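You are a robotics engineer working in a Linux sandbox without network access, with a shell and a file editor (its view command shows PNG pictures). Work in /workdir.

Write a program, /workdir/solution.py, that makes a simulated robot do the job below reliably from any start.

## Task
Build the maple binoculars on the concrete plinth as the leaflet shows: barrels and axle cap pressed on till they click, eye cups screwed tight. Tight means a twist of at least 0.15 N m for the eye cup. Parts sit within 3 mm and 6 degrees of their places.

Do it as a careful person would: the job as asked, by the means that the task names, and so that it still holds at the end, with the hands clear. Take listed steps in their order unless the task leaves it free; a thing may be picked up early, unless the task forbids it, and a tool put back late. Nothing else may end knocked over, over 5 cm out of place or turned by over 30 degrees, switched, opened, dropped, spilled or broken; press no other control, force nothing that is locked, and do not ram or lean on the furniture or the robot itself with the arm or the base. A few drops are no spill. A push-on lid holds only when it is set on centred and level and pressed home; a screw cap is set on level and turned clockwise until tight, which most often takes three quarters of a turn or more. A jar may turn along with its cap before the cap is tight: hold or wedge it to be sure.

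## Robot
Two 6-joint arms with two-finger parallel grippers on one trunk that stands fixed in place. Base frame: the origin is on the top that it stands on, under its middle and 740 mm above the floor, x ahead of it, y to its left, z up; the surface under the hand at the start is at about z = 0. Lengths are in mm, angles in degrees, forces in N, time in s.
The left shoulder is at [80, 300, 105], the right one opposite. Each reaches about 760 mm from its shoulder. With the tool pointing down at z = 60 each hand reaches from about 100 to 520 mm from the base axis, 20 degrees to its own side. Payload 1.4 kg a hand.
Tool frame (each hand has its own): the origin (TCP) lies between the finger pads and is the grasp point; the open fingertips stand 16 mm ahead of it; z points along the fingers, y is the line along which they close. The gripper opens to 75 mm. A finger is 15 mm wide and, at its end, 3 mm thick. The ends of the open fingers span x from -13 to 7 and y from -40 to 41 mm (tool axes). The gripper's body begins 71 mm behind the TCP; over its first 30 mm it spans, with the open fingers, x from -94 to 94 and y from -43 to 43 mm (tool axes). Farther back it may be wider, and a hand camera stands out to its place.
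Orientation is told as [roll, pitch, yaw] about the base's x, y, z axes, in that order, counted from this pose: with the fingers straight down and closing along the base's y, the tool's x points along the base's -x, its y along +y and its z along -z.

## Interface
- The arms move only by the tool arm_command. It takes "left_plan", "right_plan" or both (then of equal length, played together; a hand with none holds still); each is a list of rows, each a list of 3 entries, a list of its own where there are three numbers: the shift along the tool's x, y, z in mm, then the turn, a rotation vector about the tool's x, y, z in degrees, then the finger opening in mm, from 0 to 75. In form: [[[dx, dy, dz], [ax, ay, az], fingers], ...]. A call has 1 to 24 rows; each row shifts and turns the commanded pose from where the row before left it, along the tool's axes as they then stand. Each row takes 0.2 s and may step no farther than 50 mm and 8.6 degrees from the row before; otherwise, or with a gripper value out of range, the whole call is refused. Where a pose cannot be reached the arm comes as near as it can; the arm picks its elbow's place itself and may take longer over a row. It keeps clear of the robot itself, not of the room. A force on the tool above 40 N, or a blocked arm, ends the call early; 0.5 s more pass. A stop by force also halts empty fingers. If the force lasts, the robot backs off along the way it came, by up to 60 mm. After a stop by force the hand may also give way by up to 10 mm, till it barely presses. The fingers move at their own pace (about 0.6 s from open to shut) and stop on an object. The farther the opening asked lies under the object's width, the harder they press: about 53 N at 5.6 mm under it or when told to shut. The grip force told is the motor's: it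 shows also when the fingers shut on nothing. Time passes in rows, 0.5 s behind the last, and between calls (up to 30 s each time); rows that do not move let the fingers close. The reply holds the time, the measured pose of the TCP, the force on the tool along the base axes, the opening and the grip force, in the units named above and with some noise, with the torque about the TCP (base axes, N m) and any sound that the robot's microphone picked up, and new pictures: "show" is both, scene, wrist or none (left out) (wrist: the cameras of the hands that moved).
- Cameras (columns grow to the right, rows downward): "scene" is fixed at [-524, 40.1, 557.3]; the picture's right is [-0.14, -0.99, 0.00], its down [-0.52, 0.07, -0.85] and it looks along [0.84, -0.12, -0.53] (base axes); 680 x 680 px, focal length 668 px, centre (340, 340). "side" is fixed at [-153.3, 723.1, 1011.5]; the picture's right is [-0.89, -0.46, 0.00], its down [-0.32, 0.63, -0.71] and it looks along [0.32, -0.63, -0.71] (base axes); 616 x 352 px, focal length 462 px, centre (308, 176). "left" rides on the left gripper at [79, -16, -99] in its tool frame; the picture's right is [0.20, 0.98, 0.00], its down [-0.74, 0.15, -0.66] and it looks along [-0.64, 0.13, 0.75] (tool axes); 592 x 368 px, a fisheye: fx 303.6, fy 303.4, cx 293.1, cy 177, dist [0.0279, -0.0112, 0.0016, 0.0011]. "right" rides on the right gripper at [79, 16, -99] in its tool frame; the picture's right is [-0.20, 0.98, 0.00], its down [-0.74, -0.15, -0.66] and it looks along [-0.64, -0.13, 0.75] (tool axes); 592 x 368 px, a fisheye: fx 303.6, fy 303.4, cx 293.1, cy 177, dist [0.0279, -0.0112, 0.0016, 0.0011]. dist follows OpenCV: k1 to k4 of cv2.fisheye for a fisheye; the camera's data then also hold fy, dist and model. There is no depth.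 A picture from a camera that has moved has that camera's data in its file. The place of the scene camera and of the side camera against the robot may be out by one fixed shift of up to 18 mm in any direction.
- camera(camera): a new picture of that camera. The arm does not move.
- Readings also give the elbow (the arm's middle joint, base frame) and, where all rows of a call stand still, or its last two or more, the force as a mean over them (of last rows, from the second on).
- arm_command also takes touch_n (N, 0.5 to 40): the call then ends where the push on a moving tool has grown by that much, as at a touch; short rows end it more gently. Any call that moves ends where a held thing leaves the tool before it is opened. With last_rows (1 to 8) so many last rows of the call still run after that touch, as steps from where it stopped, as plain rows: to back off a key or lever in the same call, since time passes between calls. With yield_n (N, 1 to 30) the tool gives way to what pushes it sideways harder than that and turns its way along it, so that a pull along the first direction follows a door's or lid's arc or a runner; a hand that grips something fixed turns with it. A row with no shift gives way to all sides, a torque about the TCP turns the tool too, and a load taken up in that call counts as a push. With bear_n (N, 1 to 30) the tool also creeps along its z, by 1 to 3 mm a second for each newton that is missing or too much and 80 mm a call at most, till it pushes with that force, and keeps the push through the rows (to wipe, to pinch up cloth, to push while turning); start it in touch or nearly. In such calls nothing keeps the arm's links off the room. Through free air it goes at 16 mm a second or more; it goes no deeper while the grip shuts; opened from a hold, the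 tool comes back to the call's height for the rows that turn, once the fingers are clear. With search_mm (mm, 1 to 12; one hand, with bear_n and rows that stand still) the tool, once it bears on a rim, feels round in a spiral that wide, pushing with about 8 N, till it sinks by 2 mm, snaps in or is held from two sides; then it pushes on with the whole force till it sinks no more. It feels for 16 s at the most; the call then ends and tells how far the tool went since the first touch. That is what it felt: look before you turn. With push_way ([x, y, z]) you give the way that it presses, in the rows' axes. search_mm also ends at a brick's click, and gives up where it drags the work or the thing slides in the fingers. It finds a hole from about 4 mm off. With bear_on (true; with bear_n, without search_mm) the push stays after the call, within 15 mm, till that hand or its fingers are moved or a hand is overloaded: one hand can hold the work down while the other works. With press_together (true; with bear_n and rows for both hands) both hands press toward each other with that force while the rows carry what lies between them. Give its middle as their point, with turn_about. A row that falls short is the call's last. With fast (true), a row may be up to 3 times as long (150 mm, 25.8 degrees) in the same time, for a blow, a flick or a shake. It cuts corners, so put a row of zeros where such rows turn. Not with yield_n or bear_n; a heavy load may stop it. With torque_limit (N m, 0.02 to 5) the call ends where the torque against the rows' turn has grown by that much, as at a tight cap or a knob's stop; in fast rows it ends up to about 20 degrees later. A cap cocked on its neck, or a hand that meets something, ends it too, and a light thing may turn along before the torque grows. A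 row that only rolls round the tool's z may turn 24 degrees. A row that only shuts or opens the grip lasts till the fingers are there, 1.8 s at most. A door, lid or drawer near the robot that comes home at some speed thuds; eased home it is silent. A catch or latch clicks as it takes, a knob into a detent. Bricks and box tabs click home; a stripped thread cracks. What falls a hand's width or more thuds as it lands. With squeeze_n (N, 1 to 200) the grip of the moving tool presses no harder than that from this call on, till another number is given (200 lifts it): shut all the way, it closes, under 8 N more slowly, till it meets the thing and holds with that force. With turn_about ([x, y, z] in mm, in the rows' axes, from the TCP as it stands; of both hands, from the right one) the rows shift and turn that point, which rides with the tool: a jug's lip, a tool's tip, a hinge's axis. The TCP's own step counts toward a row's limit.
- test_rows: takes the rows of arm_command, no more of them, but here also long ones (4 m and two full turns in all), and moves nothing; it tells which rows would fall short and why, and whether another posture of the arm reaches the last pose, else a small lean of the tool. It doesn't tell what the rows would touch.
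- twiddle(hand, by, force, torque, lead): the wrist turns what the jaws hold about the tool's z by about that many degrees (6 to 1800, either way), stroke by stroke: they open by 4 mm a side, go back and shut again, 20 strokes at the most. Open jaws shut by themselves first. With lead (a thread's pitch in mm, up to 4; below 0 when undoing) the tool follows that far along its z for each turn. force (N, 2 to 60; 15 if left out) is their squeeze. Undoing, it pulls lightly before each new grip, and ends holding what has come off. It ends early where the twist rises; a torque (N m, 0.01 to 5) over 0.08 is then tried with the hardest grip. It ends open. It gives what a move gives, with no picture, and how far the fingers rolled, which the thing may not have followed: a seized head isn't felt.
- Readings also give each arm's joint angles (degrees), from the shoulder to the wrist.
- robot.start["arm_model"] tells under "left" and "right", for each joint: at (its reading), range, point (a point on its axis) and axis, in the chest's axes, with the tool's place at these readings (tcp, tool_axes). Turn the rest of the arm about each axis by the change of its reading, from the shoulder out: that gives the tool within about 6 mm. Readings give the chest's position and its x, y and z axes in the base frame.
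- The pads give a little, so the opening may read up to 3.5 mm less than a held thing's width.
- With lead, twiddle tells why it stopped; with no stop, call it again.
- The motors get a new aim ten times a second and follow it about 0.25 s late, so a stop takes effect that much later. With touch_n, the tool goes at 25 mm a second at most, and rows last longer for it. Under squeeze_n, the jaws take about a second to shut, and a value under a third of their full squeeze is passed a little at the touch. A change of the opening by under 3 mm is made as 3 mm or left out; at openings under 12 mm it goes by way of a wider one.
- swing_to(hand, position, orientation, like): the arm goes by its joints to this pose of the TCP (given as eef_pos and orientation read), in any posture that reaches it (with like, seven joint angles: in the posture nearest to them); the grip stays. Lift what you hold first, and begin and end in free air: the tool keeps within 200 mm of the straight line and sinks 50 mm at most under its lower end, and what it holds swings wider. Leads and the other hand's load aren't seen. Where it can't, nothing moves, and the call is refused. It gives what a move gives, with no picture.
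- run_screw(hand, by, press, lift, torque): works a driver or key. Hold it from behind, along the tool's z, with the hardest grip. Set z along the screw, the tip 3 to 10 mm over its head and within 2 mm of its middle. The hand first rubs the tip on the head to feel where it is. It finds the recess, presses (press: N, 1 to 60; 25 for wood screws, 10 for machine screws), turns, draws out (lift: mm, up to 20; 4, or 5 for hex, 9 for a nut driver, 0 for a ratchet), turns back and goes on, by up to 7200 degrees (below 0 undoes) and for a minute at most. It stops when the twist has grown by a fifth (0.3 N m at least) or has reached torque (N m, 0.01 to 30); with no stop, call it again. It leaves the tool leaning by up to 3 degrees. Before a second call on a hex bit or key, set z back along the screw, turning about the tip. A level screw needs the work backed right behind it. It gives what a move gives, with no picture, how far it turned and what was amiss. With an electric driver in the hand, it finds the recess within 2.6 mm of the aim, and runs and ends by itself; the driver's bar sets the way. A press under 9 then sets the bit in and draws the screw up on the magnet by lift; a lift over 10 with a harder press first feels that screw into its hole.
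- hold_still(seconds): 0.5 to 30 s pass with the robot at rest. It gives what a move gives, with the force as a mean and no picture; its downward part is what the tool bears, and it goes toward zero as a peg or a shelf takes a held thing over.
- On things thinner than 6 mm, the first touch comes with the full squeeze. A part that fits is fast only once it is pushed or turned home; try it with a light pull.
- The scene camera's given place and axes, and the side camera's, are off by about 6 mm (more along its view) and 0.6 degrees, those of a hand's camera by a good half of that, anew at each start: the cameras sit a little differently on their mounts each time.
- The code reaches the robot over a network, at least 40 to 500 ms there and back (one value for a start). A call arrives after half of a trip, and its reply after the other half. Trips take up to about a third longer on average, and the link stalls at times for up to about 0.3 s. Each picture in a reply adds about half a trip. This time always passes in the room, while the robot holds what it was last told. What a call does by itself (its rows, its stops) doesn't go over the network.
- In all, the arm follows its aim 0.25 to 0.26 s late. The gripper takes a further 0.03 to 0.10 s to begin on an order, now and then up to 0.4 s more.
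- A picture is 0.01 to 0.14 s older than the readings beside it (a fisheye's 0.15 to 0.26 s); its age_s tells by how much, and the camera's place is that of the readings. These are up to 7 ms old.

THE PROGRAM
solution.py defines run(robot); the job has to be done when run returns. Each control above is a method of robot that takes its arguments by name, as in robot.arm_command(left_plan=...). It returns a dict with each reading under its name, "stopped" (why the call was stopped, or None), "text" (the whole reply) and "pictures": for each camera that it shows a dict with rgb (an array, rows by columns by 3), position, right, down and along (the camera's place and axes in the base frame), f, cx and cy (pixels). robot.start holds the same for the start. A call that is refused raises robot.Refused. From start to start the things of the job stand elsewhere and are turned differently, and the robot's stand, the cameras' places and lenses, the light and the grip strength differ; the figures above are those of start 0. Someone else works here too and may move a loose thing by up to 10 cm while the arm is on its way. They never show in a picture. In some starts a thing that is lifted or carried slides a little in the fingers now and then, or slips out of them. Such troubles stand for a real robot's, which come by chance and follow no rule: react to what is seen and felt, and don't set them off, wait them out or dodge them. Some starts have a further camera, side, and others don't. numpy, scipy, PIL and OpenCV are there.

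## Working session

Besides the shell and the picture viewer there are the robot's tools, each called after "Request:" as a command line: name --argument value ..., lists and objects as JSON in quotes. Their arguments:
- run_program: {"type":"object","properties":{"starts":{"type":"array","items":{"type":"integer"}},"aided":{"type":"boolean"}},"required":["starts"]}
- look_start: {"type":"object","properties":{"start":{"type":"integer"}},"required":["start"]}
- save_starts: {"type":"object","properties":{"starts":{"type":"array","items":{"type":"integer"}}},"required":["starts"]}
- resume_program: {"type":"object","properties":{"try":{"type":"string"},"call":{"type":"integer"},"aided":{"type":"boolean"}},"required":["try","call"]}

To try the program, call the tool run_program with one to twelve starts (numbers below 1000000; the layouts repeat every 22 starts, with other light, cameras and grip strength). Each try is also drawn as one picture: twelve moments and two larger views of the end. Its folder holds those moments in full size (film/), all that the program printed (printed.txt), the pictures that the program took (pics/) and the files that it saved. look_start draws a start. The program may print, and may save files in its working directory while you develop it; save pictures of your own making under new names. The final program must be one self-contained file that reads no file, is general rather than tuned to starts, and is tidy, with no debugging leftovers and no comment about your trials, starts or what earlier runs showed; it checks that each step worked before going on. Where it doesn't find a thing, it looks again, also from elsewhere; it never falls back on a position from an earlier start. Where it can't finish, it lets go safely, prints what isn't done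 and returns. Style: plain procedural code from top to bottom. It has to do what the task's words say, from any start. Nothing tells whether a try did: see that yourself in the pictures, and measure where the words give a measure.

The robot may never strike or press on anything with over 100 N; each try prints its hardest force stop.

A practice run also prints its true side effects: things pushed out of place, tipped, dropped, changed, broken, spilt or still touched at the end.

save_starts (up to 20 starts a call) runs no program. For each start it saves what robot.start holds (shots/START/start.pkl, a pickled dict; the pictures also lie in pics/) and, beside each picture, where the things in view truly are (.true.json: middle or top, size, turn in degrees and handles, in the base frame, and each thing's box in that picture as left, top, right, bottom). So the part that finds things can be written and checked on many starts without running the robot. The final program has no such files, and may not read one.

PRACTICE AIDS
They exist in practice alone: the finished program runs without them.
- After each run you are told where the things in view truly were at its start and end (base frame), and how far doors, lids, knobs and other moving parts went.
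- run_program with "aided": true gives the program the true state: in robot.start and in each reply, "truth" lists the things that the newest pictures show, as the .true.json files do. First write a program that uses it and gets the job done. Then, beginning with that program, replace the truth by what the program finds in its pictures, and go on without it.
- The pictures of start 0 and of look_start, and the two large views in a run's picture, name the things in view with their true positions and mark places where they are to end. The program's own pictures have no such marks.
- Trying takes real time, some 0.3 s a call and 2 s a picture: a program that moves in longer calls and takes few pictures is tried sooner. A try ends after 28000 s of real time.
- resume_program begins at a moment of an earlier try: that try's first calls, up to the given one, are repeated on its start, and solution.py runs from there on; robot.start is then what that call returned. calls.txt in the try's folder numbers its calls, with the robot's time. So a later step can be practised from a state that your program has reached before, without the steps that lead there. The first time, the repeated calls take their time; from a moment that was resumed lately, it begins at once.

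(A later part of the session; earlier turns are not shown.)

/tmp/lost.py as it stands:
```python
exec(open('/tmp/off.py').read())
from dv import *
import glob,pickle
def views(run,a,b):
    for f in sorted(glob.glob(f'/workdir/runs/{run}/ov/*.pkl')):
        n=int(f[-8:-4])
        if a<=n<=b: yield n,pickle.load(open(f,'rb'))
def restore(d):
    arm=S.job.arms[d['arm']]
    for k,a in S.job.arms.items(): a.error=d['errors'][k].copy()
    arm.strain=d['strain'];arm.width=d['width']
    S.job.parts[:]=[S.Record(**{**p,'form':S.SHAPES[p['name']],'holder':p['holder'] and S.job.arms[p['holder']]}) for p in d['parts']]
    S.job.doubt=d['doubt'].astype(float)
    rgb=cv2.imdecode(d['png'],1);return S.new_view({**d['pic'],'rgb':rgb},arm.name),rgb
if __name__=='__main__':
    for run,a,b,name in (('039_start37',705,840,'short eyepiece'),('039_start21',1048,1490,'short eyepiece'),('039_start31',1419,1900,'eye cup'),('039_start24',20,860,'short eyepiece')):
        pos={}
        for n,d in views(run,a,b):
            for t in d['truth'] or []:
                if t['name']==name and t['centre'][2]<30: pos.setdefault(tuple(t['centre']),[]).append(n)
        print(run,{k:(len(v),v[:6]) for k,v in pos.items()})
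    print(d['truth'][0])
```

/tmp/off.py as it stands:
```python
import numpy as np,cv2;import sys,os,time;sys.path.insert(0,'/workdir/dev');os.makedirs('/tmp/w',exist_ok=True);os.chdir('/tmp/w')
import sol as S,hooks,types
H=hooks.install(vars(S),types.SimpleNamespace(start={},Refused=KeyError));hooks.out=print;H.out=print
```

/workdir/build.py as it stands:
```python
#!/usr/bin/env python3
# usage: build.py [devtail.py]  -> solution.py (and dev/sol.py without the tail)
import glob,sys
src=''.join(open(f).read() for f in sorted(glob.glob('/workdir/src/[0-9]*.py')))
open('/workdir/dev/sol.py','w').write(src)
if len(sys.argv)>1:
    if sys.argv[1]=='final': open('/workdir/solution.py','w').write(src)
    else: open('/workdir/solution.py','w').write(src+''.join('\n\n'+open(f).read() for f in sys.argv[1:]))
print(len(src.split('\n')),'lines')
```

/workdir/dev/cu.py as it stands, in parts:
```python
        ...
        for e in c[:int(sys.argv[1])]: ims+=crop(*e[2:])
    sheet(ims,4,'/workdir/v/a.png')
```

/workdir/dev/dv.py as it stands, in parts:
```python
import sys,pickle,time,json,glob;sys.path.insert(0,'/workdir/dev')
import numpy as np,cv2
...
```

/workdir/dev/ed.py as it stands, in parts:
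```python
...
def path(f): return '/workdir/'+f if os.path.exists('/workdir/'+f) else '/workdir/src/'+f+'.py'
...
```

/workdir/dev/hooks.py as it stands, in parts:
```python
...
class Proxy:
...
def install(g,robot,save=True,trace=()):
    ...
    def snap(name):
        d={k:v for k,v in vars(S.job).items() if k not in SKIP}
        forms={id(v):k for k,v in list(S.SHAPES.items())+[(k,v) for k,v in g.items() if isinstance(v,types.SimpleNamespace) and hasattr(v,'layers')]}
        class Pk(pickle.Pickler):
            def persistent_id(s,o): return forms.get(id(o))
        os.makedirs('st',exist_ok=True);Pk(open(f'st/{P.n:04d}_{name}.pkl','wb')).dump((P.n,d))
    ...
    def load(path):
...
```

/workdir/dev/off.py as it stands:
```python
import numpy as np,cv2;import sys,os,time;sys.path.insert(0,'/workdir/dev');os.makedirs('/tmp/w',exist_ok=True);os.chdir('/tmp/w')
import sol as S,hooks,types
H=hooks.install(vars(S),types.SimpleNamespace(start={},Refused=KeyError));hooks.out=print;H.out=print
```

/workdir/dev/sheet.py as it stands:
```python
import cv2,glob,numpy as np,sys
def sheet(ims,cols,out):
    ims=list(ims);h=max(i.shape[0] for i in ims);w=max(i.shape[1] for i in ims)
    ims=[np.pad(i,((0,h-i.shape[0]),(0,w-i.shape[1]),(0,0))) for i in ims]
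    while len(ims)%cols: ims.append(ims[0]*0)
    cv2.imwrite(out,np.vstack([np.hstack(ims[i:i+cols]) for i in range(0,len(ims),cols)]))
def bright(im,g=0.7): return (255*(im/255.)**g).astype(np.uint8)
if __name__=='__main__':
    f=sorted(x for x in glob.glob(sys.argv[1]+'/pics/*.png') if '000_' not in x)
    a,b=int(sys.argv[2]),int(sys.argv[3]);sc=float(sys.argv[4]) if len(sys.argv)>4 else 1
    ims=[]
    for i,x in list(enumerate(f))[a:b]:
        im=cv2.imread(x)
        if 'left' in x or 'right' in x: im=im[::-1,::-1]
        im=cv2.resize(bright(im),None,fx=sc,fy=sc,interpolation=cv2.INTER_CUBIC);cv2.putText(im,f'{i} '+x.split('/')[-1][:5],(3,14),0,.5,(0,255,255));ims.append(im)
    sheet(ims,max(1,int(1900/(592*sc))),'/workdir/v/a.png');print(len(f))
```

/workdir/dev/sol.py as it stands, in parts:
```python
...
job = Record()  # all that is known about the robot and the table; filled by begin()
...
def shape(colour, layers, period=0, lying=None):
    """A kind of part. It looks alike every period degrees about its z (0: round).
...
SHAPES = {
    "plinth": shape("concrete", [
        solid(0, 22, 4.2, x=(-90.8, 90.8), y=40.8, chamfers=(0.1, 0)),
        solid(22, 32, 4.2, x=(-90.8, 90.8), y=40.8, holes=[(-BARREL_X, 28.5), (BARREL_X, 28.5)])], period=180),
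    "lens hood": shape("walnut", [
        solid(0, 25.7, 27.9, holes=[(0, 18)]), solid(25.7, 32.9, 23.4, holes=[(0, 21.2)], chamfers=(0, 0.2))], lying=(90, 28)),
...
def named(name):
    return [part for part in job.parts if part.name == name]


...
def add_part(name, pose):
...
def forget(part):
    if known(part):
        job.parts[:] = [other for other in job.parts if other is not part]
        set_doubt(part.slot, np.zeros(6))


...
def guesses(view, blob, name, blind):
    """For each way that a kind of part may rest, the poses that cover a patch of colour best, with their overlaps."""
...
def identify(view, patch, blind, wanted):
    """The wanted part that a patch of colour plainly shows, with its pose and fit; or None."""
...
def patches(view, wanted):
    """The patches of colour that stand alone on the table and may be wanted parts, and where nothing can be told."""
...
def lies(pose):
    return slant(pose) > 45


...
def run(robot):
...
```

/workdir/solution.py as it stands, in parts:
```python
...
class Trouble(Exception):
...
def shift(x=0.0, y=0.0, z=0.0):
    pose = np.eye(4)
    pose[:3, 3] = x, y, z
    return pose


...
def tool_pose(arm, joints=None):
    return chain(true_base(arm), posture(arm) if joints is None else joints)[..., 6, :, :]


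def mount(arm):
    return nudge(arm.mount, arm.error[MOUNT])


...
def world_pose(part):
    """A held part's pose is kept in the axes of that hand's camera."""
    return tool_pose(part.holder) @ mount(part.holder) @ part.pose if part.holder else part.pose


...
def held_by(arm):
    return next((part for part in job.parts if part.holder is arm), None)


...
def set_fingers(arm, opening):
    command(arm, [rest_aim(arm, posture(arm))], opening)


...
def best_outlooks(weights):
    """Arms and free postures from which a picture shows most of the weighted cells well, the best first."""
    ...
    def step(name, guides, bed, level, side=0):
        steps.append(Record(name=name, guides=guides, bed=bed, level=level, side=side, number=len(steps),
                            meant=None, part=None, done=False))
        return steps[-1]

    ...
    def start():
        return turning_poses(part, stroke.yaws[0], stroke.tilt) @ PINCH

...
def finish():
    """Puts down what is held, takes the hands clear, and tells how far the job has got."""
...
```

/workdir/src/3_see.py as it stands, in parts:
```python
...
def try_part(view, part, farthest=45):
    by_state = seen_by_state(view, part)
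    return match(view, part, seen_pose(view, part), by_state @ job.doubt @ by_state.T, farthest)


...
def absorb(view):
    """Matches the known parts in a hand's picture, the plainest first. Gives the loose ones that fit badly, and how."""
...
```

```bash
cd /workdir; for s in 20 21 27; do echo == $s; grep -v "stops so far" runs/039_start$s/log.txt | grep -B4 "not where it was" | grep -v "^--" | cut -c1-150 | head -32; done
```

```text
== 20
[562]   pick -> width 14.7 in hand off plan [-0.15 -1.47  0.37  6.07  0.74 11.24]
[566]   look r 18 HELD 73% step [ 2.6   0.46 -2.78 -0.61  2.08 -0.42] pli0:90 bar1:93 cap17:74
[569]   look r 18 HELD 78% step [ 1.67  0.34 -1.81 -0.12  0.19 -0.26] cup8:73 cap17:79
[575]   look r 18  pli0:100
[575] PRINT Trying again: the axle cap is not where it was.
[577]  move_nearer axle cap
[577]   best_move -> cost 15.0 onward 6.6
[577]   pick right axle cap17 at [ 278. -546.] slant 89 w 16 cost 15.0 tilt -16 q [-32.  30.  97.  62.  14. -57.] -> [108.  56.   4.] slant 28 q [ 71.
[580]    look r 18  pli0:93 bar3:100 bri2:88
[580] PRINT Trying again: the axle cap is not where it was.
[582]  move_nearer axle cap
[582]   best_move -> cost 12.6 onward 6.6
[582]   pick right axle cap17 at [ 287. -549.] slant 90 w 16 cost 12.6 tilt 38 q [-40.  -3. 139.   9.  16.  21.] -> [164.  16.   2.] slant 14 q [ 47. 
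[585]    look r 18  
[585] PRINT Trying again: the axle cap is not where it was.
== 21
[911]   best_move -> cost 13.8 onward 6.1
[911]   pick right axle cap16 at [ 578. -515.] slant 90 w 16 cost 13.8 tilt 38 q [-27.  50.  64.  37. -23. -33.] -> [ 284. -504.    8.] slant 90 q [-3
[914]    look r 18  cap16:67
[916]    look r 18  cap16:75
[916] PRINT Trying again: the axle cap is not where it was.
[922]  move_nearer axle cap
[922]   best_move -> cost 15.1 onward 7.5
[922]   pick right axle cap16 at [ 586. -501.] slant 90 w 16 cost 15.1 tilt -34 q [  -8.   61.   51.   58.   32. -109.] -> [ 316. -520.    8.] slant 9
[925]    look r 18  
[925] PRINT Trying again: the axle cap is not where it was.
[1482]  move_nearer short eyepiece
[1482]   best_move -> cost 13.2 onward 6.0
[1482]   pick right short eyepiece8 at [ 310. -276.] slant 90 w 24 cost 13.2 tilt -40 q [-31. -11. 158.  24. -39. 106.] -> [ 316. -520.    3.] slant 1
[1485]    look r 18  bar10:96 bar17:100 pli0:76
[1485] PRINT Trying again: the short eyepiece is not where it was.
== 27
[105]  pick right axle cap17 at [ 665. -429.] slant 90 w 16 cost 18.6 tilt 31 q [-12.  64.  36.  47. -10. -42.] -> [228. -56.   8.] slant 90 q [ 69.  
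[106]   anchor moved [ 0.04 -0.12 -0.69 -0.13 -0.04 -0.02] strain [-0.1  -0.33  0.2  -0.18 -0.21 -0.11] -> [ 0.07 -0.01 -0.02  0.21  0.11  0.1 ]
[108]   look r 18  cup12:100
[110]   look r 18  cup12:94 eye16:100 cap17:68
[110] PRINT Trying again: the axle cap is not where it was.
[131]  best_push -> right cost 6 tip [27. -2.  1.] track [-63. -17.] q [ -6.  61.  47.  38.   3. -86.] tilt 35
[131]  push_along axle cap [ 670.23 -422.93]
[132]   anchor moved [ 0.01 -0.08  0.77 -0.43  0.13 -0.  ] strain [-0.17  0.86 -3.07  0.68  0.11  0.02] -> [ 0.07  0.43 -2.44  1.05 -0.13  0.04]
[135]   look r 18  pli0:96
[135] PRINT Trying again: the axle cap is not where it was.
[137]  best_move -> cost 17.3 onward 6.6
[137]  pick right axle cap17 at [ 677. -437.] slant 90 w 16 cost 17.3 tilt 42 q [-8. 56. 57. 28. 25. 48.] -> [188. -48.   2.] slant 14 q [ 36.  11. 13
[140]   look r 18  eye16:100
[143]   look r 18  eye16:99 cap17:100
[143] PRINT Trying again: the axle cap is not where it was.
[747]   best_move -> cost 11.9 onward 5.1
[747]   pick right long eyepiece9 at [322.  59.] slant 90 w 24 cost 11.9 tilt 44 q [ 48.  14. 122.   4. -18. -20.] -> [ 300. -536.    3.] slant 14 q [
[749]    look r 18  pli0:97
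[752]    look r 18  
[752] PRINT Trying again: the long eyepiece is not where it was.
[755]   best_move -> cost 10.9 onward 5.1
[755]   pick left long eyepiece9 at [329.  55.] slant 90 w 24 cost 10.9 tilt -34 q [-65.  34.  98.  59. -32.  71.] -> [132.   0.   3.] slant 14 q [-63
[761]    look l 18  pli0:90 yok6:97 rin7:85 bri10:88 bar2:93 hou14:88 hoo4:51
[764]    look l 18  pli0:90 bar2:95 hoo4:86 eye9:80
[764] PRINT Trying again: the long eyepiece is not where it was.
```

```bash
cd /workdir; cat > /tmp/v2.py <<'E'
import sys;sys.path.insert(0,'/workdir/dev')
from dv import *
ims=[]
for a in sys.argv[1:]:
    if '_' in a: run=a;continue
    im=cv2.imread(f'/workdir/runs/{run}/ov/{int(a):04d}.jpg');h,w=im.shape[:2]
    c=im[int(h*.35):,int(w*.28):int(w*.72)].copy();cv2.putText(c,run[-2:]+' '+a,(3,14),0,.5,(0,255,255));ims.append(c)
sheet(ims,4,'/workdir/v/a.png')
E
ls runs/039_start20/ov | grep jpg | awk -F. '$1>548 && $1<600' | tr '\n' ' '; python3 /tmp/v2.py 039_start20 561 569 575 580 039_start21 914 916 925 039_start27 110 143 749 752 764
```

```text
0550.jpg 0553.jpg 0555.jpg 0561.jpg 0566.jpg 0569.jpg 0575.jpg 0580.jpg 0585.jpg 0590.jpg 0593.jpg 
```

View /workdir/v/a.png

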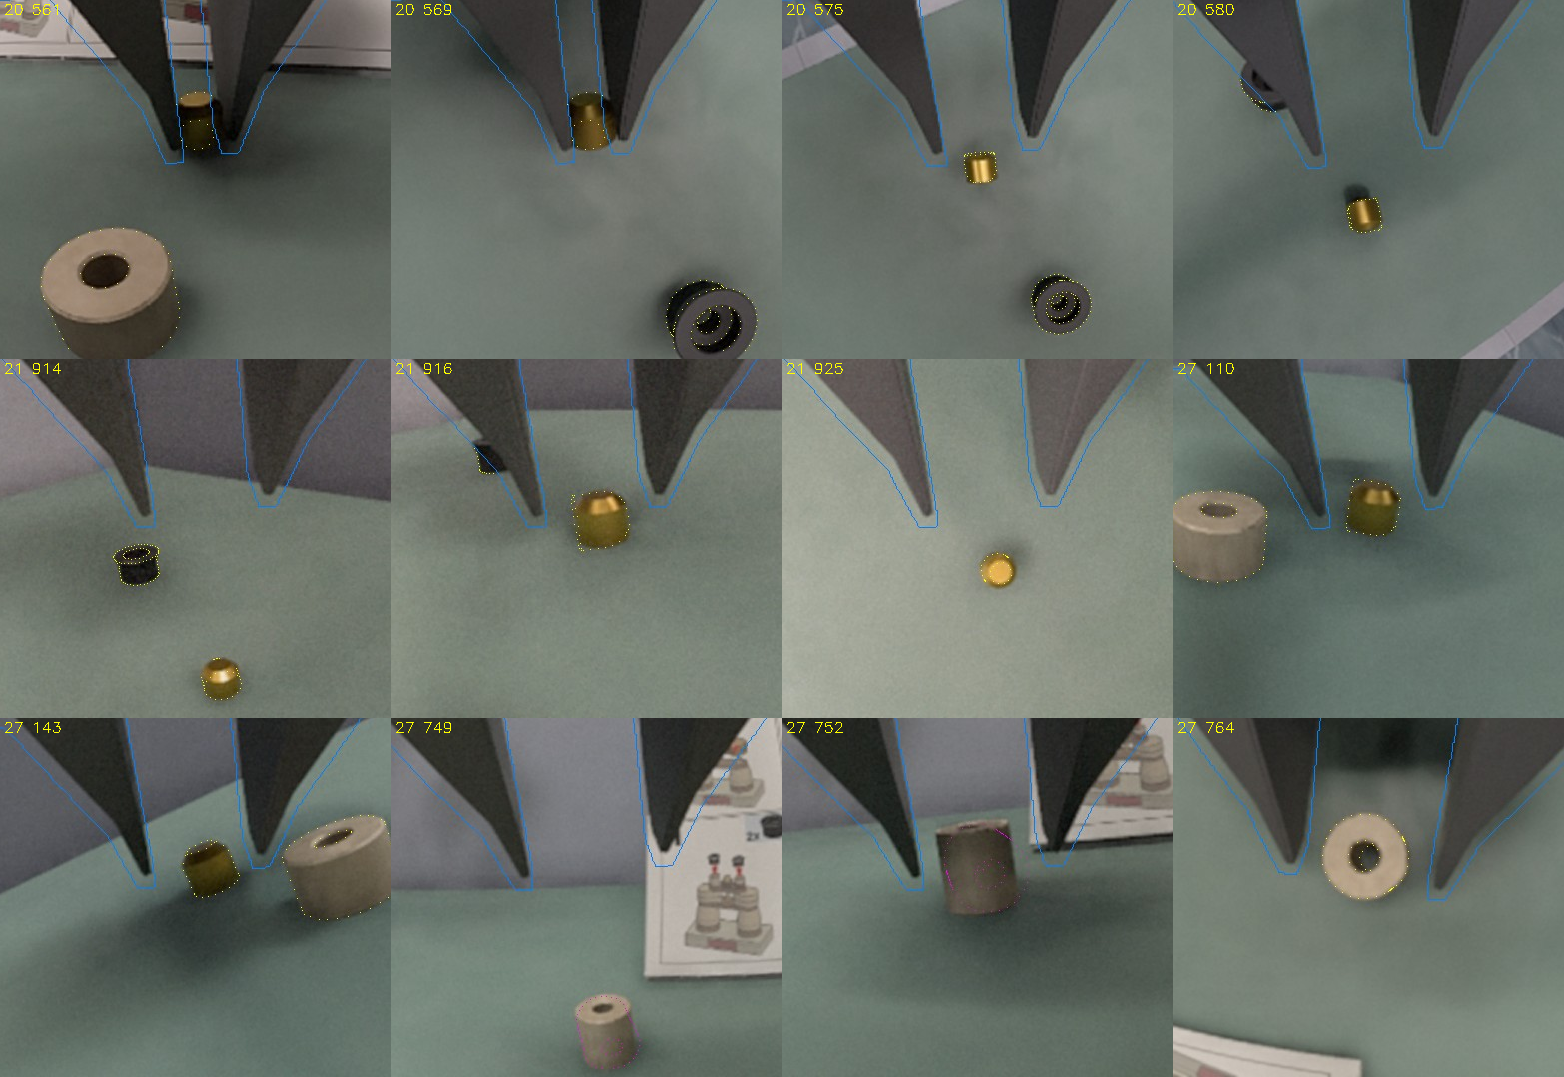

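```bash
cd /workdir; cat > /tmp/l5.py <<'E'
__name__='x';exec(open('/tmp/lost.py').read())
for run,a,b,name in(('039_start20',540,600,'axle cap'),('039_start21',900,945,'axle cap'),('039_start27',95,160,'axle cap'),('039_start27',735,775,'long eyepiece')):
    H.load(run+'/st/'+sorted(glob.glob(f'/workdir/runs/{run}/st/*end*'))[0].split('/')[-1][:8]);S.job.dropped.add(name);print(run,name)
    for n,d in views(run,a,b):
        v,rgb=restore(d)
        if any(p.holder for p in S.named(name)): continue
        for p in S.named(name): S.forget(p)
        S.absorb(v);found,blind=S.patches(v,[name])
        for pa in found:
            if pa.colour==S.SHAPES[name].colour and 60<pa.area<5000:
                sc={}
                for ov,nm,pose in S.guesses(v,pa.blob,name,blind):
                    part=S.add_part(nm,pose);fit=S.try_part(v,part,farthest=3);S.forget(part);k='L' if S.lies(pose) else 'U';sc[k]=max(sc.get(k,(0,)),(round(ov+(fit.share if fit else 0),2),round(ov,2)))
                g=S.identify(v,pa,blind,[name]);print('  ',n,pa.area,{k:tuple(map(float,x)) for k,x in sc.items()},g and ('lying' if S.lies(g.pose) else 'UP'))
E
python3 /tmp/l5.py
```

```text
039_start20 axle cap
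   548 85 {} None
   550 422 {'U': (1.62, 0.81), 'L': (1.44, 0.86)} UP
   561 138 {} None
   575 314 {'U': (1.29, 0.8), 'L': (1.44, 0.76)} lying
   580 371 {'U': (1.31, 0.84), 'L': (1.61, 0.82)} lying
   585 417 {'U': (1.25, 0.71), 'L': (1.52, 0.79)} lying
   590 315 {'U': (1.33, 0.82), 'L': (1.35, 0.77)} lying
   593 818 {'U': (1.19, 0.87), 'L': (1.7, 0.84)} lying
039_start21 axle cap
   911 387 {'U': (1.63, 0.75), 'L': (1.52, 0.84)} UP
   914 488 {'U': (1.71, 0.76), 'L': (1.48, 0.86)} UP
   916 1008 {'U': (1.78, 0.78), 'L': (1.58, 0.83)} UP
   920 484 {'U': (1.53, 0.69), 'L': (1.43, 0.76)} UP
   925 379 {'U': (1.68, 0.82), 'L': (1.43, 0.79)} UP
   930 470 {'U': (1.58, 0.69), 'L': (1.31, 0.73)} UP
   933 1023 {'U': (1.76, 0.79), 'L': (1.57, 0.84)} UP
   940 808 {'U': (1.73, 0.76), 'L': (1.63, 0.84)} UP
039_start27 axle cap
   95 954 {'U': (1.71, 0.83), 'L': (1.48, 0.87)} UP
   105 256 {'U': (1.61, 0.68), 'L': (1.43, 0.76)} UP
   108 401 {'U': (1.67, 0.73), 'L': (1.43, 0.82)} UP
   110 880 {'U': (1.74, 0.76), 'L': (1.47, 0.79)} UP
   115 316 {'U': (1.44, 0.72), 'L': (1.38, 0.78)} UP
   118 915 {'U': (1.72, 0.82), 'L': (1.47, 0.88)} UP
   135 391 {'U': (1.6, 0.75), 'L': (1.38, 0.79)} UP
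   140 404 {'U': (1.63, 0.73), 'L': (1.41, 0.8)} UP
   143 784 {'U': (1.67, 0.68), 'L': (1.48, 0.68)} UP
   146 99 {} None
   149 122 {} None
   155 117 {} None
039_start27 long eyepiece
   738 2083 {'U': (1.75, 0.76), 'L': (1.19, 0.8)} UP
   747 564 {'U': (1.65, 0.75), 'L': (1.59, 0.78)} UP
   749 1414 {'U': (1.8, 0.81), 'L': (1.36, 0.87)} UP
   752 2280 {'U': (1.59, 0.72), 'L': (1.17, 0.77)} UP
   755 862 {'U': (1.75, 0.81), 'L': (1.42, 0.83)} UP
   761 895 {'U': (1.55, 0.83), 'L': (0.96, 0.69)} None
   764 2418 {'U': (1.71, 0.91), 'L': (1.04, 0.74)} UP
   770 1324 {'U': (1.78, 0.82), 'L': (1.43, 0.82)} UP
   773 2715 {'U': (1.8, 0.83), 'L': (1.38, 0.88)} UP
```

```bash
cd /workdir; cat > dev/t7.py <<'E'
_run=run
def run(robot):
    import sys,time;sys.path.insert(0,'/workdir/dev');import hooks
    g=globals();H=hooks.install(g,robot);H.max_calls=1800;H.budget=16
    seed=int(abs(sum(robot.start['right_joint angles']))*1000+np.asarray(robot.start['pictures']['right']['rgb']).sum())%2**31;R=np.random.default_rng(seed)
    F=Record(bias=None,drop=set(R.choice([0,2,6,7,9,10,11,12,13,14,15],1,replace=False)));H.say('FAULTS',F.drop)
    f_seat,f_engage,f_put=seat,engage,put_on
    def seat2(step):
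        p,d=f_seat(step);return (p if F.bias is None else shift(*F.bias)@p),d
    def engage2(arm,step,spin):
        if R.random()<(0.1 if step.number<9 else 0.25):
            a=R.uniform(0,6.28);F.bias=R.uniform(1.4,2.0)*np.array([np.cos(a),np.sin(a)]);H.say('BIAS',F.bias)
        try: return f_engage(arm,step,spin)
        finally: F.bias=None
    def put2(arm,step):
        if step.number in F.drop:
            F.drop.discard(step.number);H.say('DROP',step.name,'from',world_pose(held_by(arm))[:3,3]);set_fingers(arm,min(arm.width+8,75));set_fingers(arm,0)
        return f_put(arm,step)
    g.update(seat=seat2,engage=engage2,put_on=put2)
    try: _run(H.P)
    except hooks.Budget as e: print(e)
    except Exception: hooks.out(hooks.traceback.format_exc());print(hooks.traceback.format_exc()[-160:])
    H.snap('end');H.finish()
E
./build.py dev/t7.py; python3 -m pyflakes solution.py 2>&1 | head; python3 -c "import ast;ast.parse(open('/workdir/solution.py').read())"
cat > /tmp/l6.py <<'E'
exec(open('/tmp/off.py').read())
H.load('039_start37/st/0525_engage')
w=np.exp(-S.norm(S.CELLS-[400,-100,0],axis=1)/40);a=S.best_outlooks(w,[]);arm,q=a[0];print(arm.name,q)
v=S.Record(pose=S.tool_pose(arm,q)@S.mount(arm));a=S.best_outlooks(w,[v]);print(a[0][0].name,a[0][1])
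E
python3 /tmp/l6.py
```

```text
2560 lines
python3.13: No module named pyflakes
left [-49.26  26.05  74.59  54.41  -1.8   41.14]
left [-40.78  34.    59.91  81.1    0.37 -40.79]
```

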